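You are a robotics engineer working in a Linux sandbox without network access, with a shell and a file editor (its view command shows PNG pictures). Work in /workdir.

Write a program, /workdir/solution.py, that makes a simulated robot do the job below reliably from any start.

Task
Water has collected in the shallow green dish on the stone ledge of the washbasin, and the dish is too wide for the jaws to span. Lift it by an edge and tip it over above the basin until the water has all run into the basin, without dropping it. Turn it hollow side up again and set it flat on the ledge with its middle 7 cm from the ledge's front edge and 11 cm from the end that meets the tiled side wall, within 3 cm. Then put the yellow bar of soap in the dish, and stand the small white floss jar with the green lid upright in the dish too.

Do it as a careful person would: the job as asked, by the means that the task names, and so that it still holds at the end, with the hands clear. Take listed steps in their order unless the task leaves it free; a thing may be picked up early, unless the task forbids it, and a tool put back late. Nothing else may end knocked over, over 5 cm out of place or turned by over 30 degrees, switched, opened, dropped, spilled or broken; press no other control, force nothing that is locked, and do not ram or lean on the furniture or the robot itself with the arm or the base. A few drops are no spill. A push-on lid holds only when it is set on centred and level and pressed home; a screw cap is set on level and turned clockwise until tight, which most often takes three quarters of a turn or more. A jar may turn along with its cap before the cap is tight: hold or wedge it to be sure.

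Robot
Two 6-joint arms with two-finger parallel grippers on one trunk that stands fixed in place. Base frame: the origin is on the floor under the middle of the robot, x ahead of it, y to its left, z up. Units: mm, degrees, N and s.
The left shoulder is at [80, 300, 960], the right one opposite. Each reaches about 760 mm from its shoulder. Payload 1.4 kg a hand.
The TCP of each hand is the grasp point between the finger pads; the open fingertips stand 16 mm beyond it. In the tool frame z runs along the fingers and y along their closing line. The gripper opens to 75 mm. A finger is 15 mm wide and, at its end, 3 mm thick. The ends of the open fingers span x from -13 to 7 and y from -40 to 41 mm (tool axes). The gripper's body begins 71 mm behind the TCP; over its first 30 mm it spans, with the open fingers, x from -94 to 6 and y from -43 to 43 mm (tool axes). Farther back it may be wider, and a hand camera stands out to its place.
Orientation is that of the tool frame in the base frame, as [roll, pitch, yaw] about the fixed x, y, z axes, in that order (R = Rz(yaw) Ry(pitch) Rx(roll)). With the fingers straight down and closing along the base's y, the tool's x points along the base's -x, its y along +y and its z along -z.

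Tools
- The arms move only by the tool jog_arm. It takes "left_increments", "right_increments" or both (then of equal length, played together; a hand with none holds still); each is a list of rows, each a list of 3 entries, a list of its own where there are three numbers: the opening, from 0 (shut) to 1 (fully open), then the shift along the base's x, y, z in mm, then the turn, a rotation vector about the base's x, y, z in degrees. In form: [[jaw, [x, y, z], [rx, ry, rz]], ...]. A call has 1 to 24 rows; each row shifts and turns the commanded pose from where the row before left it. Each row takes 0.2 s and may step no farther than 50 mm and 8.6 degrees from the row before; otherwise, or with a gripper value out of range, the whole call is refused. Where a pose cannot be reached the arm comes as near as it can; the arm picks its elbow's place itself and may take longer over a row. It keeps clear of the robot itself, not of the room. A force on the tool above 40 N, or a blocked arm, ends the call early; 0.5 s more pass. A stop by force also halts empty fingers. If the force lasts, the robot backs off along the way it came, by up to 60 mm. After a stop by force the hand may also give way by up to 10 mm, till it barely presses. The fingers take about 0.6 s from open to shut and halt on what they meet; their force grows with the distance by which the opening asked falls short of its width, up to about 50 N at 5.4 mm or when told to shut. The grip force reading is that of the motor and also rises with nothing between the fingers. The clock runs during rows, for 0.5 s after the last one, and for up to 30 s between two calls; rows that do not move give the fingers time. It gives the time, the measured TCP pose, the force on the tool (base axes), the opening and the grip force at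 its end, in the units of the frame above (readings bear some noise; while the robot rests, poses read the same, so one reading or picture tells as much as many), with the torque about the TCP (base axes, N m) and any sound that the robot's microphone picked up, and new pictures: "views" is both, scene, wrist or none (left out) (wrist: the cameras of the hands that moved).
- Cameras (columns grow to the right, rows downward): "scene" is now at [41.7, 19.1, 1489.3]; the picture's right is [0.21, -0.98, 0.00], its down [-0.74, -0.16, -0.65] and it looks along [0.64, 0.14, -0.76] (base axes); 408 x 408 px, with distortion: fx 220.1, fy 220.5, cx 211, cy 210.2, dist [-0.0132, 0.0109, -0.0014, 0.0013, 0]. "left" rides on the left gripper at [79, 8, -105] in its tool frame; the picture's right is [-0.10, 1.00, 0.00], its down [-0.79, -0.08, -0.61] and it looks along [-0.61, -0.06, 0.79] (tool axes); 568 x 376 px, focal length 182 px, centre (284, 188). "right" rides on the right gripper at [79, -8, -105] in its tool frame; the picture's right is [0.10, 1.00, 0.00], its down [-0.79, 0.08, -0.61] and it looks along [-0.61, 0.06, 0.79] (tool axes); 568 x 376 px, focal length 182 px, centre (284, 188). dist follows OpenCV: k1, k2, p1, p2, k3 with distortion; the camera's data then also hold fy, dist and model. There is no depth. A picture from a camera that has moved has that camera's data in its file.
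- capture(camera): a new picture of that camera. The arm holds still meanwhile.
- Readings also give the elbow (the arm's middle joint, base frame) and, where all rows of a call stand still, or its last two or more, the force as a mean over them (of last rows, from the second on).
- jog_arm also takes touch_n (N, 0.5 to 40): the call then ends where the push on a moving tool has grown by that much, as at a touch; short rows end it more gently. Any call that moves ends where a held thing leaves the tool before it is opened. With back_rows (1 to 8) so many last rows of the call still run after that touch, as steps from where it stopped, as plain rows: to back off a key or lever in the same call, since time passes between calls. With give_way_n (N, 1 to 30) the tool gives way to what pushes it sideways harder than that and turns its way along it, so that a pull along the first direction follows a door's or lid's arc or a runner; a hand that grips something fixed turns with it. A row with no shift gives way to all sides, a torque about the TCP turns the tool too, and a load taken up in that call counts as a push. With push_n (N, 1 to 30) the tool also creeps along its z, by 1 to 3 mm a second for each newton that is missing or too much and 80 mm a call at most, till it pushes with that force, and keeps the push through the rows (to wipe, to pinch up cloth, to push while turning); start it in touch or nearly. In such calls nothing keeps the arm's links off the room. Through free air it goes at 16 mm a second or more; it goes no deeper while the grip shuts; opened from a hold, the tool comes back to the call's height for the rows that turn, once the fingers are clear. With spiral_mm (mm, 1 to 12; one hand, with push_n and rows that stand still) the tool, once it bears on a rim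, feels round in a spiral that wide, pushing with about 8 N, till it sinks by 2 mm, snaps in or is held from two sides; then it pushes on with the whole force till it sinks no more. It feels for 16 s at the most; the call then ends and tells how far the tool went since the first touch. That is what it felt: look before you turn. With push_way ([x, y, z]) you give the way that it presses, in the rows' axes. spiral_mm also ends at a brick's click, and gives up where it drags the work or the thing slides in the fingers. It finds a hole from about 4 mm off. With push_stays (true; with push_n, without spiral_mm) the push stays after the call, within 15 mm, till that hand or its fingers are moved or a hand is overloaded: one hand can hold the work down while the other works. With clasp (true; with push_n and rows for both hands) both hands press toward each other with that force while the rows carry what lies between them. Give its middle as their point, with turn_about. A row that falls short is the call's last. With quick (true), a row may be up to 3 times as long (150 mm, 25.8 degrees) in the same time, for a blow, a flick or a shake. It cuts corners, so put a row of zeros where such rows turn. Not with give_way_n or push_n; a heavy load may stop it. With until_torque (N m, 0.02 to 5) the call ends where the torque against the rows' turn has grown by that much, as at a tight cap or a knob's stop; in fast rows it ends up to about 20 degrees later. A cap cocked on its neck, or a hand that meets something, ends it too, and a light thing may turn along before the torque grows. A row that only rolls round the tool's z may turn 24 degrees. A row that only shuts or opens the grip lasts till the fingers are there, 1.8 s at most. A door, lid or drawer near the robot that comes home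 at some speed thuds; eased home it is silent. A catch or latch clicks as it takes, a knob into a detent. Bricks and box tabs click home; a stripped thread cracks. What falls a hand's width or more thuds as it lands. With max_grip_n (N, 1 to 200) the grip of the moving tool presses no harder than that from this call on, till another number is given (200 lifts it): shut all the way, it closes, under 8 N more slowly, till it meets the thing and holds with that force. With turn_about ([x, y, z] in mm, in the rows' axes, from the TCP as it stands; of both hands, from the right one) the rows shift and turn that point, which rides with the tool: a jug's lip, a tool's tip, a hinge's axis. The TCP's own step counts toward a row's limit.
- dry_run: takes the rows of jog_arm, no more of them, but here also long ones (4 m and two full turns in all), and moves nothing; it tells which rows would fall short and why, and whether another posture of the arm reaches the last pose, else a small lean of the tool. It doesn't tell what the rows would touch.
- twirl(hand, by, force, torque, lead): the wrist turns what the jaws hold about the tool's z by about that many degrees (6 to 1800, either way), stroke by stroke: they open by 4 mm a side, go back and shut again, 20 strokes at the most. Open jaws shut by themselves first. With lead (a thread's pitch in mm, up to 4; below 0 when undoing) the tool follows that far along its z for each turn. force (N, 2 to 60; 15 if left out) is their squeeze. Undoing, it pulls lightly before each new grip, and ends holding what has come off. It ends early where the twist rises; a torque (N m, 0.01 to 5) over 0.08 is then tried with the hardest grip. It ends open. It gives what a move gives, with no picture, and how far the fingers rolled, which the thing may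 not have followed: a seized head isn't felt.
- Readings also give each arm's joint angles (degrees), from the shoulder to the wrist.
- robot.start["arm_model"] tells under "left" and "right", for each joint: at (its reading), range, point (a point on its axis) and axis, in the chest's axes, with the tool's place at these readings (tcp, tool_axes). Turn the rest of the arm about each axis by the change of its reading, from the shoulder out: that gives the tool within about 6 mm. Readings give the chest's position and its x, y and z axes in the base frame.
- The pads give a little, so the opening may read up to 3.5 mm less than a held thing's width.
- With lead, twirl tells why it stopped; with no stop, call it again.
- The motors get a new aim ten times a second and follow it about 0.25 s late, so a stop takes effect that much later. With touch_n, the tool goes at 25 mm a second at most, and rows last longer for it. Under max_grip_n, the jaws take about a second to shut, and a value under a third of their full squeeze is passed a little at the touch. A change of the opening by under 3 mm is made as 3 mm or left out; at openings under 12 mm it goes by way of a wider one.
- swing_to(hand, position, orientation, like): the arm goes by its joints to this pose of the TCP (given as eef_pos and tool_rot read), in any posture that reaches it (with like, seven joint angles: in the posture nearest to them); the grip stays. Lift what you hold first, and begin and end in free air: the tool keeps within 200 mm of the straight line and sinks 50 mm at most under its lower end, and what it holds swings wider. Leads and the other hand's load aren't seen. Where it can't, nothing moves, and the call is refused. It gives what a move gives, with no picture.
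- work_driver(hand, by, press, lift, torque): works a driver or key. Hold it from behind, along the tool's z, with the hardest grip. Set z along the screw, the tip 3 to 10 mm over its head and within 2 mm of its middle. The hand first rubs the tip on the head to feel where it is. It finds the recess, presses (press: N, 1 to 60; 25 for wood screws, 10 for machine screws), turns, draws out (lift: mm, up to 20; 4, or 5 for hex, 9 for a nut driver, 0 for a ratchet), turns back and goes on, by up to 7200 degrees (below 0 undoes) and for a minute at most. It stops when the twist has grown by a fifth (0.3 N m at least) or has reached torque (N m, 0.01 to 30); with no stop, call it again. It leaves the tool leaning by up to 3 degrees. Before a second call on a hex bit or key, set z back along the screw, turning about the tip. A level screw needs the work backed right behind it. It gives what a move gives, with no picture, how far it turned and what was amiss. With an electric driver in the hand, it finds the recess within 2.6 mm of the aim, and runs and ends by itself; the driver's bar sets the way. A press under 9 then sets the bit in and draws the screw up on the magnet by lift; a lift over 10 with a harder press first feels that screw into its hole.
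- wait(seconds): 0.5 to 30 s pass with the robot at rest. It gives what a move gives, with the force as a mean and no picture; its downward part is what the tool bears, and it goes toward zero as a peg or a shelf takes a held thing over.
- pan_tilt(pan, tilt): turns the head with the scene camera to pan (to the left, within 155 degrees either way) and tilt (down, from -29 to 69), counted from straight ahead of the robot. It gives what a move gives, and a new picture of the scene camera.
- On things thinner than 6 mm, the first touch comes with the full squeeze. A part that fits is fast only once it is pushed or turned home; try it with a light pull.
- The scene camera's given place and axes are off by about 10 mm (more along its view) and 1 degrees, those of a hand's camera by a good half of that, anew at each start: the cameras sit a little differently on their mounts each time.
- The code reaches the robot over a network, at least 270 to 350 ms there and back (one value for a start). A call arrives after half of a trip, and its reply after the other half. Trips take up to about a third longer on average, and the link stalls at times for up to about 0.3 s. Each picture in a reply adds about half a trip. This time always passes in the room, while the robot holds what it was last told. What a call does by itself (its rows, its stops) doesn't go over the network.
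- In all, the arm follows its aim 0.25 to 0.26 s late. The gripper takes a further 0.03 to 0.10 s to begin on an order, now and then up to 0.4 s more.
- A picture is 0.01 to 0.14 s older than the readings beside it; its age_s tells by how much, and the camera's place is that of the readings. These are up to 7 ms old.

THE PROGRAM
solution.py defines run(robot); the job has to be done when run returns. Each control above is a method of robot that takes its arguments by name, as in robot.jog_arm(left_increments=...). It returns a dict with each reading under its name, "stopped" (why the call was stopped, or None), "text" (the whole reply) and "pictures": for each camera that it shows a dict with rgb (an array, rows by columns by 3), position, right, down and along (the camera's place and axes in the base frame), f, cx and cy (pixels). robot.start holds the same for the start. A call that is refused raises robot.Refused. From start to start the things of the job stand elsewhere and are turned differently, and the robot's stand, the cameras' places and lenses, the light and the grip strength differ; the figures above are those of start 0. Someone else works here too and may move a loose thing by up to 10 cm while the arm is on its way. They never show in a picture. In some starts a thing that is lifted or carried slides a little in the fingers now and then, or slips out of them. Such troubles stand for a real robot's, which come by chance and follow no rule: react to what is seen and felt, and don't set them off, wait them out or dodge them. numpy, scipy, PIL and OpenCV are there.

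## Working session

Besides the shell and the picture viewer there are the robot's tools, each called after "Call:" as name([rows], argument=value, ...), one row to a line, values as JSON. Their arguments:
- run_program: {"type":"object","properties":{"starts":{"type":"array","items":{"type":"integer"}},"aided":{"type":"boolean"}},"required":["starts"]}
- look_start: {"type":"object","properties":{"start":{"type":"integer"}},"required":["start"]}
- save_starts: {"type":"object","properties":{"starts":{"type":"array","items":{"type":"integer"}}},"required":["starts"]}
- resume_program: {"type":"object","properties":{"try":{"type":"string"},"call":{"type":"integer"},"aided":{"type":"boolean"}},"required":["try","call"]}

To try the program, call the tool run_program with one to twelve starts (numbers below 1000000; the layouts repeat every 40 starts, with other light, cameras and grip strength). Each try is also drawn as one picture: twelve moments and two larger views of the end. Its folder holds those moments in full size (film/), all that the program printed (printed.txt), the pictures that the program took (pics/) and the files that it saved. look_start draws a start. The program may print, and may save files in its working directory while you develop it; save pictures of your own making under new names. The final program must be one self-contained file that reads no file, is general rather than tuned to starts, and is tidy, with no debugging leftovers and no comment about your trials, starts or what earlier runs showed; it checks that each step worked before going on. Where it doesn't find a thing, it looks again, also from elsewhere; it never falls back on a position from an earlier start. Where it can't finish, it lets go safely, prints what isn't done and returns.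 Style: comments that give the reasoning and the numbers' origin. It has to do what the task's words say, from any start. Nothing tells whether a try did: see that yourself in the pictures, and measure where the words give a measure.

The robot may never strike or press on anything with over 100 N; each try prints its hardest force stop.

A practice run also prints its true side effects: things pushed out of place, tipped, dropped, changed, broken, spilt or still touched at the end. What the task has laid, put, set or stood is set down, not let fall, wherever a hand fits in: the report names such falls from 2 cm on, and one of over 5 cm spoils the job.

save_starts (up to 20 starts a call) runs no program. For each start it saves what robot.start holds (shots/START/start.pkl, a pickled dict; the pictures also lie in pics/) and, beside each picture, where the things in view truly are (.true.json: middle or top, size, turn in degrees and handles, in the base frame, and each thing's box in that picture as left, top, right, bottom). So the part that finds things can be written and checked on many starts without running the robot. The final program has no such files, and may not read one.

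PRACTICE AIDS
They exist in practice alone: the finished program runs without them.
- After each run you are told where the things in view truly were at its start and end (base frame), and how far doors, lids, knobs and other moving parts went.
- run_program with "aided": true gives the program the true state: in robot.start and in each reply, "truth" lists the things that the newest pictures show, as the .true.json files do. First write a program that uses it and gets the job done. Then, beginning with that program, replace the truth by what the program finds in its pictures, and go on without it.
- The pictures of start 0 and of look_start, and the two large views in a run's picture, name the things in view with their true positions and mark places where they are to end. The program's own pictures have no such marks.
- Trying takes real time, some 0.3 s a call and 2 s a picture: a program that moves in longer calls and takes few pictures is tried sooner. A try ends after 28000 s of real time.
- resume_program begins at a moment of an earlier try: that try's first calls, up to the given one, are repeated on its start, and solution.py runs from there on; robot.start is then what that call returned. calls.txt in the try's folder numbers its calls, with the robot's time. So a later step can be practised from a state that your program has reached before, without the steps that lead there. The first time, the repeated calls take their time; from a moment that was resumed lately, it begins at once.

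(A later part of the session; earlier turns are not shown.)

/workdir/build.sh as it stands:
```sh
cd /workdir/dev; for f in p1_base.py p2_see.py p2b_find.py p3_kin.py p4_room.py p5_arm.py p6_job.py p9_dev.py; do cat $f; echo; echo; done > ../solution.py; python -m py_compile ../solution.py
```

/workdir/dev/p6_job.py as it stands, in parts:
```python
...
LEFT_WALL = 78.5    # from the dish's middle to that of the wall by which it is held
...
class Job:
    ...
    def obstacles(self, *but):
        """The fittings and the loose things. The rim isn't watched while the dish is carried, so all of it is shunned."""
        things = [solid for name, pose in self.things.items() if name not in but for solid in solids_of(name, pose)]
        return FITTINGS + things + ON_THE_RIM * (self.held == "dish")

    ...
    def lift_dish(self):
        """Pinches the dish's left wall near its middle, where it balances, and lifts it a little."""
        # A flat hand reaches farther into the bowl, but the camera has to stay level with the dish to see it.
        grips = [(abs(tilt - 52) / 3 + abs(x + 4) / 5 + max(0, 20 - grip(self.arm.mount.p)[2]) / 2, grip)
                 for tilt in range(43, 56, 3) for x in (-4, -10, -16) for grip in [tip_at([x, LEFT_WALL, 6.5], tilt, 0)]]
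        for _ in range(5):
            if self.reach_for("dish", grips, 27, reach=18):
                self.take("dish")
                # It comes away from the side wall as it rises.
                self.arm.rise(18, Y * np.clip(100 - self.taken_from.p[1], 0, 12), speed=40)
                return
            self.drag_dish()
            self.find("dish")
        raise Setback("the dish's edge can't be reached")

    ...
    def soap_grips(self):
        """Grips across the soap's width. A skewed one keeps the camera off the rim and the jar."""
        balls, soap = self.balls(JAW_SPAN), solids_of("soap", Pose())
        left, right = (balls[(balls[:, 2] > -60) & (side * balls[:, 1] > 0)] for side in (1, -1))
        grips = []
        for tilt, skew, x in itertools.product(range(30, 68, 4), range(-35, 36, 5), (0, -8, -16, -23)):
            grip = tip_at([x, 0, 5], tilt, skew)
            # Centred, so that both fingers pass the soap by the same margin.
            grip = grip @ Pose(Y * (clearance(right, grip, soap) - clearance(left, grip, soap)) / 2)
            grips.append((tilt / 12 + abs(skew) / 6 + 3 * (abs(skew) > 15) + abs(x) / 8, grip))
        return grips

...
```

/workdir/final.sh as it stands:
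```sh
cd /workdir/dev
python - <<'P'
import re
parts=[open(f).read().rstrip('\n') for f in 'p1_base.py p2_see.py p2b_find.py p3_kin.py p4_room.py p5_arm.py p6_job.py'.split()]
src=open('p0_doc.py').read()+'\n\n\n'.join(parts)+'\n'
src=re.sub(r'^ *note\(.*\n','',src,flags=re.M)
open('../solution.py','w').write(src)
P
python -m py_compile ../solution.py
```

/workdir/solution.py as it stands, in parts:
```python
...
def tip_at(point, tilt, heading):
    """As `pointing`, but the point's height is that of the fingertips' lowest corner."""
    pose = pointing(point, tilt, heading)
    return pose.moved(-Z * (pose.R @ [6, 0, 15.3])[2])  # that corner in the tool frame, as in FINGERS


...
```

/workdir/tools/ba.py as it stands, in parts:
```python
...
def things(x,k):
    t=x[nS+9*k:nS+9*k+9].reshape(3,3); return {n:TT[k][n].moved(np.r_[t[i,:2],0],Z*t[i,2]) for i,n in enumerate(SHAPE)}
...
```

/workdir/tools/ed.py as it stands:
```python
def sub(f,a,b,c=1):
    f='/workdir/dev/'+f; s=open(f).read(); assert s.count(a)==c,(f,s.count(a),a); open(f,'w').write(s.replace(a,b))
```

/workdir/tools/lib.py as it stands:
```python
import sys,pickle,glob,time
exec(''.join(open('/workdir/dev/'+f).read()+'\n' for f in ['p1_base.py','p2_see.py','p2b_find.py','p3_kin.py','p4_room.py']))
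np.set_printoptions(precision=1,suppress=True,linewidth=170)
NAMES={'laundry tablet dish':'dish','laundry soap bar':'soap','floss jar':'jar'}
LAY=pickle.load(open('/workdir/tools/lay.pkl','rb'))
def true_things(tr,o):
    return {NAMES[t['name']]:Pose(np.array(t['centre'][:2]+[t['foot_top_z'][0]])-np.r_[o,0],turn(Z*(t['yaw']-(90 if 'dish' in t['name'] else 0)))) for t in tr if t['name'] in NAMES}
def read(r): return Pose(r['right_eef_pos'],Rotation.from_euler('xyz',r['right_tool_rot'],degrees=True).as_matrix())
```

```bash
cd /workdir; cat dev/p2b_find.py dev/p3_kin.py dev/p4_room.py dev/p5_arm.py
```

```text
# ======== Finding the room and the things

# The room's frame has its origin on the floor under the corner where the ledge's front
# edge meets the side wall, and the base's axes. The fittings were measured in pictures.
LEDGE, RIM, BOWL_FLOOR = 748.0, 800.0, 695.0    # heights
BASIN_SIDE, BASIN_FRONT = 282.0, -101.0         # y of its right side, x of its front
BOWL = np.array([[-64.0, 325.0], [232.0, 720.0]])   # near right and far left corner of its hollow
ROOM_EDGES = np.array([
    [[0, 10, LEDGE], [0, 270, LEDGE]], [[0, 10, 631], [0, 270, 631]],               # ledge's front
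    [[0, 0, 640], [0, 0, 740]], [[0, BASIN_SIDE, 665], [0, BASIN_SIDE, 740]],       # its two ends
    [[5, 0, LEDGE], [270, 0, LEDGE]], [[5, BASIN_SIDE, LEDGE], [270, BASIN_SIDE, LEDGE]],
    [[BASIN_FRONT, 295, 659], [BASIN_FRONT, 560, 659]],                             # basin's underside
    [[-95, BASIN_SIDE, 659], [-5, BASIN_SIDE, 659]],
    [[-43, 0, 520], [-43, 0, 860]]], float)                                         # corner of the side wall
ROOM_EDGES[..., 0] += 3   # the edges are rounded, so they show a little behind the faces


def find_room(view, reach):
    """By how much the room lies off its assumed place, and how sharply its edges show there (0 to 1)."""
    points = ROOM_EDGES[:, :1] + np.diff(ROOM_EDGES, axis=1) * np.linspace(0, 1, 24)[:, None]
    along = np.broadcast_to(unit(np.diff(ROOM_EDGES, axis=1)), points.shape).reshape(-1, 3)
    points = points.reshape(-1, 3)
    shade = np.log(cv2.GaussianBlur(view.rgb, (0, 0), 0.8) + 30)
    # Brightness shows the outer edges, yellowness those between the stone and its neighbours.
    layers = (shade.mean(2), 2 * (shade[..., 0] - shade[..., 2]))
    slopes = [np.gradient(layer)[::-1] for layer in layers]
    best = np.zeros(3)
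    for span, step in ((reach, 4), (4, 1)):
        grid = np.arange(-span, span + 0.1, step)
        shifts = best + np.array(list(itertools.product(grid, grid, [0])))
        pixels = view.project(points + shifts[:, None])
        tangent = unit(view.project(points + along + shifts[:, None]) - pixels)
        across = lengthwise = 0
        for slope in slopes:
            gx, gy = (sample(g, pixels) for g in slope)
            across = np.hypot(across, gx * tangent[..., 1] - gy * tangent[..., 0])
            lengthwise = np.hypot(lengthwise, gx * tangent[..., 0] + gy * tangent[..., 1])
        # An edge changes across and not along, unlike the stone's speckle; tanh keeps one strong edge from ruling.
        score = (view.clear_at(pixels) * np.tanh((across - lengthwise) / 0.06)).mean(1)
        best = shifts[score.argmax()]
    return best, float(score.max())


@dataclasses.dataclass
class Sighting:
    pose: Pose
    doubt: np.ndarray   # standard deviations along and about the thing's own axes
    support: float      # share of the expected outline that showed, less that of its colour found outside it


def silhouette(view, points, grow=0):
    """Mask of the convex hull of some points, grown by that many pixels."""
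    image = np.zeros(view.grey.shape, np.uint8)
    cv2.fillConvexPoly(image, cv2.convexHull(np.round(view.project(points)).clip(-9999, 9999).astype(np.int32)), 1)
    return cv2.dilate(image, np.ones((2 * grow + 1,) * 2, np.uint8))


def patches(view, name):
    """Label image of the patches in a thing's colour, with each label's area and middle."""
    mask = cv2.morphologyEx(view.mask(name) & (1 - view.hidden), cv2.MORPH_CLOSE, np.ones((3, 3), np.uint8))
    _, labels, stats, middles = cv2.connectedComponentsWithStats(mask)
    return labels, np.r_[0, stats[1:, cv2.CC_STAT_AREA]], middles


def softened(errors, width):
    """Errors whose squares grow only slowly beyond `width`, so that outliers don't rule a fit."""
    return np.sign(errors) * width * np.sqrt(np.log1p((errors / width) ** 2))


def sight(view, name, guess, doubt, blob=None):
    """Fits a thing's outline, starting from a guess that is good to `doubt` along and about its own axes.

    Without a blob, the outline is sought where the guess puts it, and else round the colour found there.
    """
    doubt = np.array(doubt, float)
    free = doubt > 0

    def placed(x):
        step = np.zeros(6)
        step[free] = x * doubt[free]
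        return guess @ Pose(step[:3], turn(step[3:]))

    def beyond(x, points):
        return beyond_hull(points, view.project(placed(x)(SHAPE[name])))

    def misfit(x, points, width):
        # Outline points are good to 0.25 px, but neighbours err together, so all of them count as eight.
        return np.r_[softened(beyond(x, points), width) * np.sqrt(8 / len(points)) / 0.25, softened(x, 2.5)]

    def fitted(points):
        x = np.zeros(free.sum())
        # Two passes on the given points, then two on points traced along the fit, each stricter than the last.
        for stage, width in enumerate((6, 1.5, 0.8, 0.5)):
            if stage > 1:
                points, share = trace(view, name, placed(x))
            if len(points) < 8:
                return None
            result = least_squares(misfit, x, args=(points, width), max_nfev=15, xtol=1e-3, ftol=1e-3)
            x = result.x
        spread = np.zeros(6)
        spread[free] = doubt[free] * np.sqrt(np.diag(np.linalg.inv(result.jac.T @ result.jac + 0.1 * np.eye(len(x)))))
        return Sighting(placed(x), spread, share * np.mean(np.abs(beyond(x, points)) < 0.8))

    if view.pose.inverse()(guess.p)[2] < 20:  # beside or behind the camera
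        return None
    near = None
    if blob is None:
        near = fitted(trace(view, name, guess, 4)[0])
        if near and near.support > 0.8:
            return near
        labels, areas, _ = patches(view, name)
        shared = np.bincount(labels[silhouette(view, guess(SHAPE[name]), 6) > 0], minlength=len(areas))
        blob = (shared > 0.4 * areas) & (areas >= max(8, 0.03 * shared[1:].max(initial=0)))
        blob = blob[labels].astype(np.uint8)
    far = fitted(outline(view, name, blob)) if blob.sum() >= 12 else None
    if far:
        far.support -= 1 - silhouette(view, far.pose(SHAPE[name]), 2)[blob > 0].mean()
    return far if far and (not near or far.support > near.support + 0.05) else near


def levels_at(x, y):
    """Heights on which a thing can rest at this place. Mirror images and the toiletries fall outside all of them."""
    in_bowl = np.all((BOWL[0] + 5 < [x, y]) & ([x, y] < BOWL[1] - 5))
    return ([LEDGE] * bool(-15 < x < 240 and 0 < y < BASIN_SIDE + 5)
            + [RIM] * bool(BASIN_FRONT - 15 < x < 330 and BASIN_SIDE - 15 < y < 780 and not in_bowl)
            + [BOWL_FLOOR] * bool(in_bowl))


def search(view, name, height_doubt):
    """Looks for a resting thing anywhere on the ledge or the basin; the best sighting, or None."""
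    labels, areas, middles = patches(view, name)
    middle = SHAPE[name].mean(0)
    found = []
    for label, level in itertools.product(np.argsort(-areas)[:5], (LEDGE, RIM, BOWL_FLOOR)):
        if areas[label] < 12:
            continue
        # A finger or the water may cut a thing's patch in pieces: those nearby belong to it.
        places = view.on_level(middles, level + middle[2])
        size = np.linalg.norm(SHAPE[name][:, :2], axis=1).max()
        own = (np.linalg.norm(places - places[label], axis=1) < 1.3 * size) & (areas > 0.04 * areas[label])
        own &= np.array([level in levels_at(*place[:2]) for place in np.nan_to_num(places)])
        # At a grazing angle, things at the back can pass for small ones nearby.
        if not own[label] or areas[own].max() > areas[label] or view.rays(middles[label])[0, 2] > -0.2:
            continue
        blob = own[labels].astype(np.uint8)
        place = np.average(places[own], axis=0, weights=areas[own]) - middle
        # The patch has to be of about the right size, though much of the thing may be hidden.
        if not 0.12 < blob.sum() / max(1, silhouette(view, SHAPE[name] + place).sum()) < 2:
            continue
        for yaw in (0,) if name == "jar" else (0, 60, -60):
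            doubt = [50, 50, height_doubt + 12 * (level == BOWL_FLOOR), 0, 0, 0 if name == "jar" else 60]
            seen = sight(view, name, Pose(place, turn(Z * yaw)), doubt, blob)
            if (seen and seen.support > 0.5 and level in levels_at(*seen.pose.p[:2])
                    and abs(seen.pose.p[2] - level) < 3 * doubt[2] + 3):
                found.append((seen.support - 0.02 * ((seen.pose.p[2] - level) / doubt[2]) ** 2, level, seen))
                if seen.support > 0.8:
                    break
    return max(found, key=lambda f: f[0])[1:] if found else None
# ======== The arm and the room round it


class Linkage:
    """The right arm's geometry, taken from the robot's own arm model.

    Joints: swing, shoulder, elbow, wrist pitch, wrist yaw, roll. The middle three
    turn in one vertical plane, which makes the inverse a closed formula.
    """

    USED = [0, 1, 3, 4, 5, 6]  # the readings list a seventh joint that this arm lacks

    def __init__(self, start):
        model = start["arm_model"]["right"]
        chest = Pose(start["chest position"], np.array(start["chest axes"]).T)
        self.at = np.array(model["at"])[self.USED]
        self.range = np.array(model["range"])[self.USED]
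        self.points = chest(np.array(model["point"])[self.USED])
        self.axes = unit(np.array(model["axis"])[self.USED] @ chest.R.T)
        self.tool = chest @ Pose(model["tcp"], Rotation.from_matrix(np.array(model["tool_axes"]).T).as_matrix())
        hub, shoulder, elbow, wrist, yaw, roll = self.points
        self.upper, self.fore = np.linalg.norm(elbow - shoulder), np.linalg.norm(wrist - elbow)
        self.offset = np.linalg.norm((shoulder - hub)[:2])
        cross = roll + self.axes[5] * ((yaw - roll) @ self.axes[5])  # where the last two axes meet
        self.cross, self.link = self.tool.inverse()(cross), np.linalg.norm(cross - wrist)
        self.zero = 0  # what each joint reads at the formula's zero; the model's own pose tells it
        self.zero = self.at - self.solve(self.tool)[0]

    def solve(self, pose):
        """Joint angles for a tool pose, and the stretch (mm) that the arm has left there."""
        hub, cross, z = self.points[0], pose(self.cross), pose.R[:, 2]
        out = unit((cross - hub) * [1, 1, 0])
        side = np.cross(Z, out)
        link = unit(z - side * (z @ side))
        shoulder = np.r_[hub[:2], self.points[1, 2]] + self.offset * out
        wrist = cross - self.link * link
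        span = np.linalg.norm(wrist - shoulder)
        a, b = self.upper, self.fore
        chord = np.arctan2((wrist - shoulder) @ out, (wrist - shoulder)[2])
        upper = chord - np.arccos(np.clip((a * a + span ** 2 - b * b) / (2 * a * span), -1, 1))
        fore = chord + np.arccos(np.clip((b * b + span ** 2 - a * a) / (2 * b * span), -1, 1))
        pitch = np.arctan2(link @ out, link[2]) % (2 * np.pi)
        under = np.cross(side, link)
        angles = np.degrees([np.arctan2(out[1], out[0]), upper, fore - upper, pitch - fore, -np.arcsin(z @ side),
                             np.arctan2(-pose.R[:, 1] @ under, pose.R[:, 0] @ under)])
        return angles + self.zero, a + b - span

    def frames(self, angles):
        """How each link has moved from where the arm model has it."""
        turns = [turn(axis * change) for axis, change in zip(self.axes, angles - self.at)]
        return list(itertools.accumulate((Pose(p - R @ p, R) for p, R in zip(self.points, turns)), Pose.__matmul__))

    def forward(self, angles):
        return self.frames(angles)[-1] @ self.tool

    def jacobian(self, angles, point):
        """Shift (mm) of a point that rides with the tool, and turn (degrees), per degree of each joint."""
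        joints = [(frame.R @ axis, frame(p)) for frame, axis, p in zip(self.frames(angles), self.axes, self.points)]
        return np.array([np.r_[np.radians(np.cross(axis, point - p)), axis] for axis, p in joints]).T
def pointing(point, tilt, heading):
    """Tool pose: fingers leaning forward from straight down by `tilt`, closing along a level line."""
    return Pose(point, turn(Z * heading) @ turn(Y * (180 - tilt)))


def tip_at(point, tilt, heading):
    """As `pointing`, but the point's height is that of the fingertips' lowest corner."""
    pose = pointing(point, tilt, heading)
    return pose.moved(-Z * (pose.R @ [6, 0, 15.3])[2])  # that corner in the tool frame, as in FINGERS


class Solid:
    """A box with rounded edges, for clearance checks."""

    def __init__(self, low, high, pose=Pose(), radius=0):
        self.local = (pose @ Pose(np.add(low, high) / 2)).inverse()
        self.core, self.radius = np.subtract(high, low) / 2 - radius, radius

    def distance(self, points):
        """Below zero inside."""
        out = np.abs(self.local(points)) - self.core
        return np.linalg.norm(np.maximum(out, 0), axis=1) + np.minimum(out.max(1), 0) - self.radius


FITTINGS = [
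    Solid([0, 0, 631], [400, BASIN_SIDE, LEDGE]),                        # ledge
    Solid([-43, -400, 0], [400, 0, 2000]),                               # side wall
    Solid([BASIN_FRONT, BASIN_SIDE, 659], [400, BOWL[0, 1], RIM]),       # the basin's four sides and floor
    Solid([BASIN_FRONT, BASIN_SIDE, 659], [BOWL[0, 0], 765, RIM]),
    Solid([BASIN_FRONT, BOWL[1, 1], 659], [400, 900, RIM + 15]),
    Solid([BOWL[1, 0], BASIN_SIDE, 659], [400, 765, RIM + 20]),
    Solid([BASIN_FRONT, BASIN_SIDE, 659], [400, 765, BOWL_FLOOR]),
    Solid([180, 495, 835], [400, 550, 915]),                             # tap and its lever
    Solid([288, 0, LEDGE], [400, BASIN_SIDE, 915])]                      # toiletries along the back


def solids_of(name, pose):
    """A loose thing as solids; the dish as its floor and then its four walls, 3 mm thick."""
    if name == "soap":
        return [Solid([-40, -26, 0], [40, 26, 26], pose, 11)]
    if name == "jar":
        return [Solid([-16.5, -16.5, 0], [16.5, 16.5, 36], pose, 6)]
    return [Solid(low, high, pose) for low, high in (
        ([-55, -80, 0], [55, 80, 3]), ([-55, -80, 0], [-52, 80, 25]), ([52, -80, 0], [55, 80, 25]),
        ([-55, -80, 0], [55, -77, 25]), ([-55, 77, 0], [55, 80, 25]))]


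def hand_balls(opening, mount):
    """The hand as balls (x, y, z, radius) in the tool frame, from its description and its outline in pictures."""
    z = np.r_[15:-26:-5, -35, -45, -55, -70]
    far, thick = np.interp(-z, [-15, 34, 70], [-7, -47, -60]), np.interp(-z, [-15, 12, 52], [2.5, 7.3, 24])
    fingers = [[6 + (far[k] - 6) * share, side * (opening / 2 + thick[k] * back), z[k], 0]
               for k in range(len(z)) for share in (0, 0.5, 1) for side in (-1, 1) for back in (0, 1)]
    body = list(itertools.product((-94, -44, 6), np.linspace(-44, 44, 5), (-71, -86, -101), [0]))
    camera = mount.p + [9, 0, -12]
    bracket = [[*camera, 15], [*(camera - 25 * X), 14], [*(camera - 50 * X), 14]]
    wrist = [[-44, 0, -130, 45], [-44, 0, -166, 45]]
    return np.array(fingers + body + bracket + wrist)


def clearance(balls, pose, solids):
    """The narrowest gap between the solids and the balls, given in a frame at this pose."""
    points = pose(balls[:, :3])
    return min((solid.distance(points) - balls[:, 3]).min() for solid in solids)
class Setback(Exception):
    """A step didn't work out. The job looks again and goes on from what it then sees."""


MM_PER_DEGREE = 5.5  # a row's two limits, 50 mm and 8.6 degrees, stand in about this ratio


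def evenly(poses, count):
    """Evenly spaced poses on the straight stretches through a list of poses."""
    run = np.cumsum([0] + [max(np.linalg.norm(b.p - a.p), MM_PER_DEGREE * a.angle_to(b), 1e-3)
                           for a, b in zip(poses, poses[1:])])
    at = np.interp(np.linspace(0, run[-1], count), run, np.arange(len(poses)))
    return [poses[k].toward(poses[k + 1], a - k) for a, k in zip(at, np.minimum(at, len(poses) - 2).astype(int))]


class Arm:
    """The right arm, moved and reported in the room's frame.

    The joints truly stand a few degrees off their readings. A Kalman filter learns
    these offsets from the hand camera's attitude and height in every picture.
    """

    # Degrees by which each joint trails its command, all fitted to free moves: through friction,
    # through the arm's own weight, and through a full dish (per mm that a degree lifts the dish).
    LAG = np.array([0.19, 0.84, 0.40, 0.36, 0.32, 0.30])
    SAG = np.array([0, -0.11, -0.07, -0.03, 0, 0])
    GIVE = np.array([0, 0.037, 0.055, 0.35, 0.37, 0.32])

    def __init__(self, robot):
        self.robot, self.linkage, self.mount = robot, Linkage(robot.start), MOUNT
        # The filter's state: six joint offsets, then the room's origin in the base frame.
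        # The offsets' first doubts add up to the 2 to 6 degrees that the tool is said to be off.
        self.state, self.doubt = np.zeros(8), np.diag([1.0, 2.5, 3.5, 4.0, 2.5, 3.0, 50, 50]) ** 2
        self.way, self.jaw = np.zeros(6), 1.0       # the way that each joint last turned; the opening asked
        self.load, self.load_at = 0, np.zeros(3)    # in full dishes; its middle in the tool frame
        self.read(robot.start)
        # Rows are steps from the commanded pose, which the robot doesn't report, so it is kept here.
        self.aim, self.aim_known = self.linkage.forward(self.angles), True
        self.last_look = self.angles

    @property
    def bend(self):
        return self.state[:6]

    @property
    def corner(self):
        return np.r_[self.state[6:], 0]

    def read(self, reply):
        """Takes the joint angles from the reported tool pose, so that they suit the linkage's own model exactly."""
        attitude = Rotation.from_euler("xyz", reply["right_tool_rot"], degrees=True).as_matrix()
        self.angles = self.linkage.solve(Pose(reply["right_eef_pos"], attitude))[0]
        self.width = reply["right_gripper_width"]

    def pose_at(self, angles):
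        return self.linkage.forward(angles + self.bend).moved(-self.corner)

    @property
    def pose(self):
        return self.pose_at(self.angles)

    def joints_for(self, pose):
        return self.linkage.solve(pose.moved(self.corner))[0] - self.bend

    def spare(self, pose):
        """How far a pose lies within reach: mm of stretch left, or five for each degree left in a joint."""
        angles, stretch = self.linkage.solve(pose.moved(self.corner))
        low, high = self.linkage.range.T
        return min(stretch, 5 * np.minimum(angles - self.bend - low, high - angles + self.bend).min())

    def drawn_in(self, pose, spare=25):
        """The pose, brought back until that much reach is left. Nearly straight, the arm shakes at small steps."""
        nearer = (pose.moved(-X * distance) for distance in range(0, 150, 2))
        return next((near for near in nearer if self.spare(near) >= spare), pose)

    def slope(self, angles, point):
        """How a point that rides with the tool shifts, and how the tool turns, with the filter's state."""
        return np.c_[self.linkage.jacobian(angles + self.bend, point + self.corner), -np.eye(6, 2)]

    def learn(self, slope, error, noise):
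        """The filter's update for one measurement."""
        gain = self.doubt @ slope.T @ np.linalg.inv(slope @ self.doubt @ slope.T + noise)
        self.state = self.state + gain @ error
        self.doubt = (np.eye(8) - gain @ slope) @ self.doubt

    def place(self, view, angles):
        """Gives a hand picture its true pose, and learns from how the room's lines run in it."""
        # Posture and load change the offsets a little from one look to the next.
        self.doubt = self.doubt + np.diag(np.r_[0.06 ** 2 + (0.01 * (angles - self.last_look)) ** 2, 0, 0])
        self.last_look = angles
        view.pose = self.pose_at(angles) @ self.mount
        slope = self.slope(angles, view.pose.p)[3:]
        doubt = np.sqrt(np.diag(slope @ self.doubt @ slope.T).max())
        vector, information = square_up(view, np.clip(1.5 * doubt, 0.8, 4))
        # Lines in one picture err together, so their own noise is doubled, with a floor of 0.2 degrees.
        self.learn(slope, vector, 4 * np.linalg.inv(information + 1e-3 * np.eye(3)) + 0.2 ** 2 * np.eye(3))
        view.pose = self.pose_at(angles) @ self.mount

    def lead_at(self, angles):
        """By how much each joint's command has to lead for it to stand at these angles."""
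        lever = self.slope(angles, self.pose_at(angles)(self.load_at))[2, :6]
        return self.way * self.LAG + self.SAG + self.load * self.GIVE * lever

    def play(self, aims, **options):
        """Sends commanded poses as rows, split where a step is over a row's limits."""
        rows = []
        for aim in aims:
            shift, rotation = aim.p - self.aim.p, turn_vector(aim.R @ self.aim.R.T)
            parts = int(max(np.linalg.norm(shift) / 48, np.linalg.norm(rotation) / 8.3)) + 1
            rows += [[self.jaw, (shift / parts).tolist(), (rotation / parts).tolist()]] * parts
            self.aim = aim
        for first in range(0, len(rows), 24):
            try:
                reply = self.robot.jog_arm(right_increments=rows[first:first + 24], views="none", **options)
                self.read(reply)
                trouble = reply["stopped"] or next((key for key in reply if "out of reach" in key), None)
            except self.robot.Refused as refusal:
                trouble = f"refused: {refusal}"
            if trouble:
                # The command was cut short somewhere; it lies near the tool.
                self.aim, self.aim_known = self.linkage.forward(self.angles), False
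                raise Setback(trouble)

    def follow(self, steps):
        """One row for each set of joint angles. The lead changes by 0.7 degrees a row at most: a jump would jolt."""
        aims, turning_point = [], self.angles
        lead = self.linkage.solve(self.aim)[0] - self.angles
        for angles in [*steps, *steps[-1:].repeat(4, axis=0)]:
            change = angles - turning_point
            self.way = np.where(np.abs(change) > 0.08, np.sign(change), self.way)
            turning_point = np.where(change * self.way > 0, angles, turning_point)
            lacking = self.lead_at(angles) - lead
            lead = lead + lacking * 0.7 / max(0.7, np.abs(lacking).max())
            aims.append(self.linkage.forward(angles + lead))
            if len(aims) > len(steps) and np.abs(lacking).max() < 0.01:
                break
        self.play(aims)

    def go(self, *poses, speed=150, free=True):
        """Moves through the poses, easing in and out of each call. Speed is the peak, in mm/s, and a joint's
        degrees count toward it too. `free` tells that nothing will touch the hand."""
        path = evenly([self.pose, *poses], 61)
        if min(map(self.spare, path)) < min(2, self.spare(path[0]) - 2):
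            raise Setback("a pose is out of reach")
        joints = np.array([self.joints_for(pose) for pose in path])
        steps = np.maximum(np.linalg.norm(np.diff([pose.p for pose in path], axis=0), axis=1),
                           MM_PER_DEGREE * np.abs(np.diff(joints, axis=0)).max(1))
        run = np.r_[0, np.cumsum(steps + 1e-3)]
        # Rows last 0.2 s. A call has room for 24, of which four are kept for settling.
        rows = np.pi / 2 * run[-1] / (0.2 * speed)
        calls = int(rows / 20) + 1
        rows = max(4, int(np.ceil(rows / calls)))
        ease = (1 - np.cos(np.pi * np.arange(1, rows + 1) / rows)) / 2
        for call in range(calls):
            self.follow(np.array([np.interp((call + ease) / calls * run[-1], run, joint) for joint in joints.T]).T)
        if free:
            # The lead is good to about 2 mm; a larger miss means that the command isn't where it is thought
            # to be. That is corrected a little at a time, but all at once after a call that was cut short.
            miss, twist = self.pose.p - path[-1].p, turn_vector(self.pose.R @ path[-1].R.T)
            note("went", miss, twist)
            if self.aim_known:
                miss, twist = 0.3 * (np.clip(miss, -8, 8) - np.clip(miss, -2, 2)), 0.3 * (twist - np.clip(twist, -1, 1))
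            self.aim, self.aim_known = self.aim.moved(miss, twist), True

    def nudge(self, shift, rotation=(0, 0, 0)):
        """Steps the command itself, which leaves the joints' slack as it is."""
        self.play([self.aim.moved(np.multiply(shift, share), np.multiply(rotation, share))
                   for share in (0.2, 0.6, 0.9, 1, 1)])

    def lower_to(self, pose):
        """Comes down onto a pose in shrinking steps, so that the shoulder never has to reverse through its slack."""
        self.go(pose.moved(Z * 30), pose.moved(Z * 5), speed=70, free=False)
        for _ in range(3):
            error, twist = pose.p - self.pose.p, turn_vector(pose.R @ self.pose.R.T)
            if error[2] > -2 and np.linalg.norm(pose.R[:, 1] @ error) < 2:
                break
            self.nudge(np.clip([*error[:2], min(0, 0.8 * error[2])], -6, 6), 0.7 * twist)
        note("off", self.pose.p - pose.p, turn_vector(self.pose.R @ pose.R.T))

    def touch_down(self, height):
        """Lowers what is held until it stops following. The arm is so soft that this presses with 2 or 3 N."""
        halts = 0
        for _ in range(7):
            before = self.pose.p[2]
            self.nudge(-5 * Z)
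            halts = halts + 1 if before - self.pose.p[2] < 2 else 0
            # Well above the expected height, a single halt may be the joints sticking.
            if halts >= (1 if self.pose.p[2] < height + 8 else 2):
                return

    def rise(self, height, shift=(0, 0, 0), speed=70):
        """Lifts the hand off its work, giving up as little reach as it can."""
        self.go(self.drawn_in(self.pose.moved(Z * height + shift), min(25, self.spare(self.pose) + 3)), speed=speed)

    def grip(self, opening, **options):
        """Sets the opening (mm) with the arm at rest."""
        self.jaw = float(np.clip(opening / JAW_SPAN, 0, 1))
        self.play([self.aim] * 3, **options)
```

```bash
cd /workdir/tools; python - <<'P'
from ed import sub
sub('p6_job.py','''        """The fittings and the loose things. The rim isn't watched while the dish is carried, so all of it is shunned."""''','''        """The fittings and the loose things. The carried dish hides the rim, so all of the rim is shunned then."""''')
sub('p6_job.py','''        grips = [(abs(tilt - 52) / 3 + abs(x + 4) / 5 + max(0, 20 - grip(self.arm.mount.p)[2]) / 2, grip)
                 for tilt in range(43, 56, 3) for x in (-4, -10, -16) for grip in [tip_at([x, LEFT_WALL, 6.5], tilt, 0)]]
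''','''        grips = []
        for tilt, x in itertools.product(range(43, 56, 3), (-4, -10, -16)):
            grip = tip_at([x, LEFT_WALL, 6.5], tilt, 0)
            grips.append((abs(tilt - 52) / 3 + abs(x + 4) / 5 + max(0, 20 - grip(self.arm.mount.p)[2]) / 2, grip))
''')
P
cd /workdir; sh final.sh; awk 'length>120{print FILENAME": "FNR": "$0}' solution.py; sh build.sh; cat dev/p9_dev.py; ls runs | tail -5
```

```text
import pickle, traceback
np.set_printoptions(precision=1, suppress=True, linewidth=200)
NOTES = []
REC = []
def _fmt(a):
    if isinstance(a, (float, np.floating)): return f"{a:.2f}"
    if isinstance(a, dict): return "{" + ", ".join(f"{k}: {_fmt(v)}" for k, v in a.items()) + "}"
    if isinstance(a, (list, tuple)): return "(" + " ".join(_fmt(v) for v in a) + ")"
    return str(a)
def note(*a): NOTES.append(f"[{len(REC) - 1}] " + " ".join(_fmt(v) for v in a))
def snap(robot): robot.capture(camera="scene")
class Recorder:
    def __init__(s, robot):
        s.r, s.start, s.Refused = robot, robot.start, robot.Refused
        REC.append(("start", None, robot.start))
    def __getattr__(s, n):
        def call(**k):
            r = getattr(s.r, n)(**k); REC.append((n, k, r))
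            if r.get("stopped"): note("STOPPED", r["stopped"])
            return r
        return call
DRAW = []
_sight = sight
def sight(view, name, guess, doubt, blob=None):
    r = _sight(view, name, guess, doubt, blob)
    if r: DRAW.append((len(REC) - 1, name, hull_sides(view.project(r.pose(SHAPE[name])))[0], r.support, blob is None,
                       (view.pose.p, view.pose.R), (guess.p, guess.R), doubt, (r.pose.p, r.pose.R)))
    return r
_run = run
def run(robot):
    try: _run(Recorder(robot))
    except Exception:
        NOTES.append(traceback.format_exc()); print(traceback.format_exc()[-500:])
    finally:
        open("notes.txt", "w").write("\n".join(NOTES) + "\n"); pickle.dump(REC, open("log.pkl", "wb")); pickle.dump(DRAW, open("draw.pkl", "wb"))
020_start22
020_start24
020_start3
020_start30
020_start33
```

Call:
run_program(starts=[100001,200002,300003,400004,500006,600007,700010,800013,900014,999016,777021,555025])

```text
start 100001: the program ran to its end; ended at 200 s after 93 calls; force stops 0; side effects: none; picture: runs/021_start100001/film.png
truly, at the start (base frame, mm): laundry tablet dish middle [722.0, -180.0, 760.0], turned 90.0 degrees; wash basin middle [763.0, 243.0, 615.0], turned 0.0 degrees; vanity ledge top [800.0, -140.0, 748.0], turned 0.0 degrees; laundry soap bar middle [680.0, 25.0, 813.0], turned 0.0 degrees; floss jar middle [560.0, 29.0, 818.0], turned -41.0 degrees
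truly, at the end (base frame, mm): laundry tablet dish middle [685.0, -170.0, 760.0], turned 89.0 degrees; wash basin middle [763.0, 243.0, 615.0], turned 0.0 degrees; vanity ledge top [800.0, -140.0, 748.0], turned 0.0 degrees; laundry soap bar middle [691.0, -144.0, 765.0], turned -8.0 degrees; floss jar middle [680.0, -207.0, 770.0], turned -57.0 degrees
truly, parts that move: hand wash pump slides from 0 (shut) to 13 (open) mm: -0 at the start, -0 to -0 on the way, -0 at the end; basin tap lever turns from 0 (shut) to 28 (open) degrees: -0 at the start, -0 to -0 on the way, -0 at the end
Done.

start 200002: the program ran to its end; ended at 198 s after 97 calls; force stops 0; side effects: none; picture: runs/021_start200002/film.png
truly, at the start (base frame, mm): laundry tablet dish middle [628.0, -103.0, 760.0], turned 90.0 degrees; wash basin middle [713.0, 243.0, 615.0], turned 0.0 degrees; vanity ledge top [750.0, -140.0, 748.0], turned 0.0 degrees; laundry soap bar middle [683.0, 29.0, 813.0], turned -176.0 degrees; floss jar middle [551.0, 34.0, 818.0], turned 46.0 degrees; toothbrush middle [802.0, 365.0, 809.0], turned 92.0 degrees; basin tap lever middle [826.0, 243.0, 898.0], turned to -0.0 degrees (shut 0.0, open 28.0); toothbrush middle [822.0, 385.0, 809.0], turned 86.0 degrees; teal hand towel middle [698.0, 603.0, 766.0], its own corners [[543.0, 515.0, 747.0], [558.0, 515.0, 762.0], [561.0, 489.0, 754.0], [543.0, 521.0, 781.0]], 28% lying open
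truly, at the end (base frame, mm): laundry tablet dish middle [636.0, -170.0, 760.0], turned 90.0 degrees; wash basin middle [713.0, 243.0, 615.0], turned 0.0 degrees; vanity ledge top [750.0, -140.0, 748.0], turned 0.0 degrees; laundry soap bar middle [645.0, -141.0, 765.0], turned 180.0 degrees; floss jar middle [642.0, -205.0, 770.0], turned 31.0 degrees
truly, parts that move: basin tap lever turns from 0 (shut) to 28 (open) degrees: -0 at the start, -0 to -0 on the way, -0 at the end; hand wash pump slides from 0 (shut) to 13 (open) mm: -0 at the start, -0 to -0 on the way, -0 at the end
Done.

start 300003: the program ran to its end; ended at 171 s after 84 calls; force stops 0; side effects: none; picture: runs/021_start300003/film.png
truly, at the start (base frame, mm): laundry tablet dish middle [620.0, -191.0, 760.0], turned 90.0 degrees; wash basin middle [713.0, 243.0, 615.0], turned 0.0 degrees; vanity ledge top [750.0, -140.0, 748.0], turned 0.0 degrees; laundry soap bar middle [630.0, 25.0, 813.0], turned 0.0 degrees; floss jar middle [512.0, 29.0, 818.0], turned 106.0 degrees; toothbrush middle [802.0, 365.0, 809.0], turned 92.0 degrees; basin tap lever middle [826.0, 243.0, 898.0], turned to -0.0 degrees (shut 0.0, open 28.0); toothbrush middle [822.0, 385.0, 809.0], turned 86.0 degrees; teal hand towel middle [698.0, 603.0, 766.0], its own corners [[543.0, 515.0, 747.0], [558.0, 515.0, 762.0], [561.0, 489.0, 754.0], [543.0, 521.0, 781.0]], 28% lying open
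truly, at the end (base frame, mm): laundry tablet dish middle [633.0, -172.0, 760.0], turned 90.0 degrees; wash basin middle [713.0, 243.0, 615.0], turned 0.0 degrees; vanity ledge top [750.0, -140.0, 748.0], turned 0.0 degrees; laundry soap bar middle [634.0, -155.0, 765.0], turned -4.0 degrees; floss jar middle [613.0, -212.0, 770.0], turned 92.0 degrees
truly, parts that move: basin tap lever turns from 0 (shut) to 28 (open) degrees: -0 at the start, -0 to -0 on the way, -0 at the end; hand wash pump slides from 0 (shut) to 13 (open) mm: -0 at the start, -0 to -0 on the way, -0 at the end
Done.

start 400004: the program ran to its end; ended at 175 s after 86 calls; force stops 0; side effects: none; picture: runs/021_start400004/film.png
truly, at the start (base frame, mm): laundry tablet dish middle [673.0, -86.0, 760.0], turned 90.0 degrees; wash basin middle [713.0, 293.0, 615.0], turned 0.0 degrees; vanity ledge top [750.0, -90.0, 748.0], turned 0.0 degrees; laundry soap bar middle [630.0, 75.0, 813.0], turned 0.0 degrees; floss jar middle [555.0, 86.0, 818.0], turned -64.0 degrees; basin tap lever middle [826.0, 293.0, 898.0], turned to -0.0 degrees (shut 0.0, open 28.0); toothbrush middle [802.0, 415.0, 809.0], turned 92.0 degrees
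truly, at the end (base frame, mm): laundry tablet dish middle [636.0, -115.0, 760.0], turned 90.0 degrees; wash basin middle [713.0, 293.0, 615.0], turned 0.0 degrees; vanity ledge top [750.0, -90.0, 748.0], turned 0.0 degrees; laundry soap bar middle [635.0, -98.0, 765.0], turned -4.0 degrees; floss jar middle [618.0, -157.0, 770.0], turned -90.0 degrees
truly, parts that move: basin tap lever turns from 0 (shut) to 28 (open) degrees: -0 at the start, -0 to -0 on the way, -0 at the end; hand wash pump slides from 0 (shut) to 13 (open) mm: -0 at the start, -0 to -0 on the way, -0 at the end
Done.

start 500006: the program ran to its end; ended at 224 s after 108 calls; force stops 0; side effects: none; picture: runs/021_start500006/film.png
truly, at the start (base frame, mm): laundry tablet dish middle [673.0, -68.0, 760.0], turned 90.0 degrees; wash basin middle [713.0, 293.0, 615.0], turned 0.0 degrees; vanity ledge top [750.0, -90.0, 748.0], turned 0.0 degrees; laundry soap bar middle [601.0, 74.0, 813.0], turned -6.0 degrees; floss jar middle [488.0, 126.0, 818.0], turned -90.0 degrees; basin tap lever middle [826.0, 293.0, 898.0], turned to -0.0 degrees (shut 0.0, open 28.0); toothbrush middle [802.0, 415.0, 809.0], turned 92.0 degrees
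truly, at the end (base frame, mm): laundry tablet dish middle [634.0, -120.0, 760.0], turned 90.0 degrees; wash basin middle [713.0, 293.0, 615.0], turned 0.0 degrees; vanity ledge top [750.0, -90.0, 748.0], turned 0.0 degrees; laundry soap bar middle [635.0, -98.0, 765.0], turned -4.0 degrees; floss jar middle [618.0, -161.0, 770.0], turned -113.0 degrees
truly, parts that move: basin tap lever turns from 0 (shut) to 28 (open) degrees: -0 at the start, -0 to -0 on the way, -0 at the end; hand wash pump slides from 0 (shut) to 13 (open) mm: -0 at the start, -0 to -0 on the way, -0 at the end
Done.

start 600007: the program ran to its end; ended at 223 s after 106 calls; force stops 0; side effects: none; picture: runs/021_start600007/film.png
truly, at the start (base frame, mm): laundry tablet dish middle [719.0, -152.0, 760.0], turned 90.0 degrees; wash basin middle [713.0, 193.0, 615.0], turned 0.0 degrees; vanity ledge top [750.0, -190.0, 748.0], turned 0.0 degrees; laundry soap bar middle [630.0, -25.0, 813.0], turned 0.0 degrees; floss jar middle [491.0, -19.0, 818.0], turned 156.0 degrees; teal hand towel middle [698.0, 553.0, 766.0], its own corners [[543.0, 465.0, 747.0], [558.0, 465.0, 762.0], [561.0, 439.0, 754.0], [543.0, 471.0, 781.0]], 28% lying open; toothbrush middle [802.0, 315.0, 809.0], turned 92.0 degrees; toothbrush middle [822.0, 335.0, 809.0], turned 86.0 degrees; basin tap lever middle [826.0, 193.0, 898.0], turned to -0.0 degrees (shut 0.0, open 28.0)
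truly, at the end (base frame, mm): laundry tablet dish middle [636.0, -222.0, 760.0], turned 89.0 degrees; wash basin middle [713.0, 193.0, 615.0], turned 0.0 degrees; vanity ledge top [750.0, -190.0, 748.0], turned 0.0 degrees; laundry soap bar middle [635.0, -200.0, 765.0], turned -5.0 degrees; floss jar middle [640.0, -262.0, 770.0], turned 141.0 degrees
truly, parts that move: basin tap lever turns from 0 (shut) to 28 (open) degrees: -0 at the start, -0 to -0 on the way, -0 at the end; hand wash pump slides from 0 (shut) to 13 (open) mm: -0 at the start, -0 to -0 on the way, -0 at the end
Done.

start 700010: the program ran to its end; ended at 166 s after 84 calls; force stops 0; side effects: none; picture: runs/021_start700010/film.png
truly, at the start (base frame, mm): laundry tablet dish middle [724.0, -223.0, 760.0], turned 90.0 degrees; wash basin middle [713.0, 193.0, 615.0], turned 0.0 degrees; vanity ledge top [750.0, -190.0, 748.0], turned 0.0 degrees; laundry soap bar middle [630.0, -25.0, 813.0], turned 0.0 degrees; floss jar middle [507.0, -32.0, 818.0], turned 90.0 degrees; teal hand towel middle [698.0, 553.0, 766.0], its own corners [[543.0, 465.0, 747.0], [558.0, 465.0, 762.0], [561.0, 439.0, 754.0], [543.0, 471.0, 781.0]], 28% lying open; toothbrush middle [802.0, 315.0, 809.0], turned 92.0 degrees; toothbrush middle [822.0, 335.0, 809.0], turned 86.0 degrees; basin tap lever middle [826.0, 193.0, 898.0], turned to -0.0 degrees (shut 0.0, open 28.0)
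truly, at the end (base frame, mm): laundry tablet dish middle [635.0, -222.0, 760.0], turned 89.0 degrees; wash basin middle [713.0, 193.0, 615.0], turned 0.0 degrees; vanity ledge top [750.0, -190.0, 748.0], turned 0.0 degrees; laundry soap bar middle [636.0, -197.0, 765.0], turned 0.0 degrees; floss jar middle [634.0, -263.0, 770.0], turned 67.0 degrees
truly, parts that move: basin tap lever turns from 0 (shut) to 28 (open) degrees: -0 at the start, -0 to -0 on the way, -0 at the end; hand wash pump slides from 0 (shut) to 13 (open) mm: -0 at the start, -0 to -0 on the way, -0 at the end
Done.

start 800013: the program ran to its end; ended at 201 s after 95 calls; force stops 0; side effects: none; picture: runs/021_start800013/film.png
truly, at the start (base frame, mm): laundry tablet dish middle [731.0, -162.0, 760.0], turned 90.0 degrees; wash basin middle [713.0, 243.0, 615.0], turned 0.0 degrees; vanity ledge top [750.0, -140.0, 748.0], turned 0.0 degrees; laundry soap bar middle [630.0, 25.0, 813.0], turned 0.0 degrees; floss jar middle [474.0, 97.0, 818.0], turned 172.0 degrees; toothbrush middle [802.0, 365.0, 809.0], turned 92.0 degrees; basin tap lever middle [826.0, 243.0, 898.0], turned to -0.0 degrees (shut 0.0, open 28.0); teal hand towel middle [698.0, 603.0, 766.0], its own corners [[543.0, 515.0, 747.0], [558.0, 515.0, 762.0], [561.0, 489.0, 754.0], [543.0, 521.0, 781.0]], 28% lying open; toothbrush middle [822.0, 385.0, 809.0], turned 86.0 degrees
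truly, at the end (base frame, mm): laundry tablet dish middle [635.0, -171.0, 760.0], turned 89.0 degrees; wash basin middle [713.0, 243.0, 615.0], turned 0.0 degrees; vanity ledge top [750.0, -140.0, 748.0], turned 0.0 degrees; laundry soap bar middle [636.0, -149.0, 765.0], turned -5.0 degrees; floss jar middle [637.0, -212.0, 770.0], turned 149.0 degrees
truly, parts that move: basin tap lever turns from 0 (shut) to 28 (open) degrees: -0 at the start, -0 to -0 on the way, -0 at the end; hand wash pump slides from 0 (shut) to 13 (open) mm: -0 at the start, -0 to -0 on the way, -0 at the end
Done.

start 900014: the program ran to its end; ended at 180 s after 86 calls; force stops 0; side effects: none; picture: runs/021_start900014/film.png
truly, at the start (base frame, mm): laundry tablet dish middle [694.0, -104.0, 760.0], turned 90.0 degrees; wash basin middle [713.0, 293.0, 615.0], turned 0.0 degrees; vanity ledge top [750.0, -90.0, 748.0], turned 0.0 degrees; laundry soap bar middle [630.0, 75.0, 813.0], turned 0.0 degrees; floss jar middle [487.0, 130.0, 818.0], turned 171.0 degrees; basin tap lever middle [826.0, 293.0, 898.0], turned to -0.0 degrees (shut 0.0, open 28.0); toothbrush middle [802.0, 415.0, 809.0], turned 92.0 degrees
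truly, at the end (base frame, mm): laundry tablet dish middle [638.0, -117.0, 760.0], turned 90.0 degrees; wash basin middle [713.0, 293.0, 615.0], turned 0.0 degrees; vanity ledge top [750.0, -90.0, 748.0], turned 0.0 degrees; laundry soap bar middle [640.0, -95.0, 765.0], turned -3.0 degrees; floss jar middle [640.0, -157.0, 770.0], turned 156.0 degrees
truly, parts that move: basin tap lever turns from 0 (shut) to 28 (open) degrees: -0 at the start, -0 to -0 on the way, -0 at the end; hand wash pump slides from 0 (shut) to 13 (open) mm: -0 at the start, -0 to -0 on the way, -0 at the end
Done.

start 999016: the program ran to its end; ended at 181 s after 89 calls; force stops 0; side effects: none; picture: runs/021_start999016/film.png
truly, at the start (base frame, mm): laundry tablet dish middle [704.0, -128.0, 760.0], turned 90.0 degrees; wash basin middle [713.0, 243.0, 615.0], turned 0.0 degrees; vanity ledge top [750.0, -140.0, 748.0], turned 0.0 degrees; laundry soap bar middle [668.0, 28.0, 813.0], turned 6.0 degrees; floss jar middle [473.0, 119.0, 818.0], turned -1.0 degrees; toothbrush middle [802.0, 365.0, 809.0], turned 92.0 degrees; basin tap lever middle [826.0, 243.0, 898.0], turned to -0.0 degrees (shut 0.0, open 28.0); toothbrush middle [822.0, 385.0, 809.0], turned 86.0 degrees; teal hand towel middle [698.0, 603.0, 766.0], its own corners [[543.0, 515.0, 747.0], [558.0, 515.0, 762.0], [561.0, 489.0, 754.0], [543.0, 521.0, 781.0]], 28% lying open
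truly, at the end (base frame, mm): laundry tablet dish middle [639.0, -171.0, 760.0], turned 90.0 degrees; wash basin middle [713.0, 243.0, 615.0], turned 0.0 degrees; vanity ledge top [750.0, -140.0, 748.0], turned 0.0 degrees; laundry soap bar middle [643.0, -147.0, 765.0], turned -5.0 degrees; floss jar middle [640.0, -208.0, 770.0], turned -23.0 degrees
truly, parts that move: basin tap lever turns from 0 (shut) to 28 (open) degrees: -0 at the start, -0 to -0 on the way, -0 at the end; hand wash pump slides from 0 (shut) to 13 (open) mm: -0 at the start, -0 to -0 on the way, -0 at the end
Done.

start 777021: the program ran to its end; ended at 189 s after 98 calls; force stops 0; side effects: none; picture: runs/021_start777021/film.png
truly, at the start (base frame, mm): laundry tablet dish middle [621.0, -85.0, 760.0], turned 90.0 degrees; wash basin middle [713.0, 293.0, 615.0], turned 0.0 degrees; vanity ledge top [750.0, -90.0, 748.0], turned 0.0 degrees; laundry soap bar middle [613.0, 77.0, 813.0], turned 166.0 degrees; floss jar middle [478.0, 169.0, 818.0], turned -159.0 degrees; basin tap lever middle [826.0, 293.0, 898.0], turned to -0.0 degrees (shut 0.0, open 28.0); toothbrush middle [802.0, 415.0, 809.0], turned 92.0 degrees
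truly, at the end (base frame, mm): laundry tablet dish middle [635.0, -117.0, 760.0], turned 90.0 degrees; wash basin middle [713.0, 293.0, 615.0], turned 0.0 degrees; vanity ledge top [750.0, -90.0, 748.0], turned 0.0 degrees; laundry soap bar middle [641.0, -90.0, 765.0], turned 176.0 degrees; floss jar middle [634.0, -153.0, 770.0], turned 158.0 degrees
truly, parts that move: basin tap lever turns from 0 (shut) to 28 (open) degrees: -0 at the start, -0 to -0 on the way, -0 at the end; hand wash pump slides from 0 (shut) to 13 (open) mm: -0 at the start, -0 to -0 on the way, -0 at the end
Done.

start 555025: the program ran to its end; ended at 221 s after 107 calls; force stops 0; side effects: none; picture: runs/021_start555025/film.png
truly, at the start (base frame, mm): laundry tablet dish middle [718.0, -86.0, 760.0], turned 90.0 degrees; wash basin middle [713.0, 243.0, 615.0], turned 0.0 degrees; vanity ledge top [750.0, -140.0, 748.0], turned 0.0 degrees; laundry soap bar middle [537.0, 29.0, 813.0], turned -172.0 degrees; floss jar middle [473.0, 130.0, 818.0], turned 0.0 degrees; toothbrush middle [802.0, 365.0, 809.0], turned 92.0 degrees; basin tap lever middle [826.0, 243.0, 898.0], turned to -0.0 degrees (shut 0.0, open 28.0); teal hand towel middle [698.0, 603.0, 766.0], its own corners [[543.0, 515.0, 747.0], [558.0, 515.0, 762.0], [561.0, 489.0, 754.0], [543.0, 521.0, 781.0]], 28% lying open; toothbrush middle [822.0, 385.0, 809.0], turned 86.0 degrees
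truly, at the end (base frame, mm): laundry tablet dish middle [632.0, -171.0, 760.0], turned 90.0 degrees; wash basin middle [713.0, 243.0, 615.0], turned 0.0 degrees; vanity ledge top [750.0, -140.0, 748.0], turned 0.0 degrees; laundry soap bar middle [634.0, -149.0, 765.0], turned 180.0 degrees; floss jar middle [635.0, -211.0, 770.0], turned -25.0 degrees
truly, parts that move: basin tap lever turns from 0 (shut) to 28 (open) degrees: -0 at the start, -0 to -0 on the way, -0 at the end; hand wash pump slides from 0 (shut) to 13 (open) mm: -0 at the start, -0 to -0 on the way, -0 at the end
Done.
```

```bash
cd /workdir/tools; cat t_mv.py; python t_mv.py '021' 2>&1 | tail -30; grep -c SETBACK ../runs/021_*/notes.txt
```

```text
from lib import *
import re
for run in sorted(glob.glob(f'/workdir/runs/{sys.argv[1]}*')):
    s=int(run.split('start')[1]); lay=LAY[s%40]; txt=open(run+'/notes.txt').read().split('\n')
    out={}; holds=[]; odd=[]; sup={}
    for l in txt:
        if not l.startswith('['): 
            if l: odd.append(l)
            continue
        i=int(l[1:l.index(']')])
        if ' look ' in l:
            for n,p,y in re.findall(r'(dish|soap|jar): \(\[([^\]]*)\] (\S+)',l.split('{')[1]):
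                out.setdefault(n,[]).append((i,np.array(p.split(),float)))
        if ' hold ' in l:
            m=re.search(r'hold (\w+) \[([^\]]*)\] \[([^\]]*)\] (\S+)',l)
            if not m: holds.append(f'{i}:nofit'); continue
            p=np.array(m[2].split(),float); r=np.array(m[3].split(),float)
            if np.linalg.norm(p)>4.5 or np.linalg.norm(r)>3: holds.append(f"{i}:{m[1]}{p}{r}{m[4]}")
        m=re.search(r'\] (off|down|went) \[([^\]]*)\]',l)
        if m and np.linalg.norm(np.array(m[2].split(),float))>{'off':5,'down':6,'went':8}[m[1]]: odd.append(f'{i}:{m[1]}[{m[2]}]')
        m=re.search(r'\] travel (\S+) (\S+) (\S+)',l)
        if m and float(m[3])<6: odd.append(f'{i}:travel{m[3]}')
        m=re.search(r'\] spot .* (\S+)$',l)
        if m and float(m[1])<1.5: odd.append(f'{i}:spot{m[1]}')
        m=re.search(r'\] wet \((\S+) (\S+)\)',l)
        if m and not float(m[1])/float(m[2])>1: odd.append(l)
        if 'SETBACK' in l or 'STOPPED' in l: odd.append(l)
    P=lambda n:lay[n][0]
    jumps=[f'{n}@{b[0]}{(b[1]-a[1]).round()}' for n,v in out.items() for a,b in zip(v,v[1:]) if np.linalg.norm(b[1]-a[1])>12 and (abs(b[1][2]-a[1][2])<30) and (n!='dish' or (np.linalg.norm(b[1][:2]-[73,110])>12 and not any(f'[{k}] drag' in l for l in txt for k in range(a[0],b[0]))))]
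    first=[f'{n}0{d}' for n,v in out.items() for d in [(v[min(2,len(v)-1)][1][:2]-P(n)).round()] if np.linalg.norm(d)>12]
    print(s,*first,*jumps,*holds,*odd)
100001 soap@13[10. 15.  2.] soap@19[-10. -14.  -3.] 62:soap[7.2 0.1 0.2][-0.4  0.   0. ]0.47 58:off[-2.6 -1.6 -4.5] 62:spot-0.08 65:spot-1.17
200002 63:soap[ 7.  -0.1  0.4][0.4 0.  0. ]0.84
300003 81:travel5.97
400004
500006
555025
600007 soap@14[22. 26.  9.] soap@20[-26. -30.  -9.]
700010
777021 50:off[ 0.1 -0.2 -7.8]
800013
900014
999016 soap@67[ 12. -10.  -0.] soap@76[13. 16. -5.] soap@84[-14.  -2.   6.] 9:travel0.05 16:travel-2.47
../runs/021_start100001/notes.txt:0
../runs/021_start200002/notes.txt:0
../runs/021_start300003/notes.txt:0
../runs/021_start400004/notes.txt:0
../runs/021_start500006/notes.txt:0
../runs/021_start555025/notes.txt:0
../runs/021_start600007/notes.txt:0
../runs/021_start700010/notes.txt:0
../runs/021_start777021/notes.txt:0
../runs/021_start800013/notes.txt:0
../runs/021_start900014/notes.txt:0
../runs/021_start999016/notes.txt:0
```

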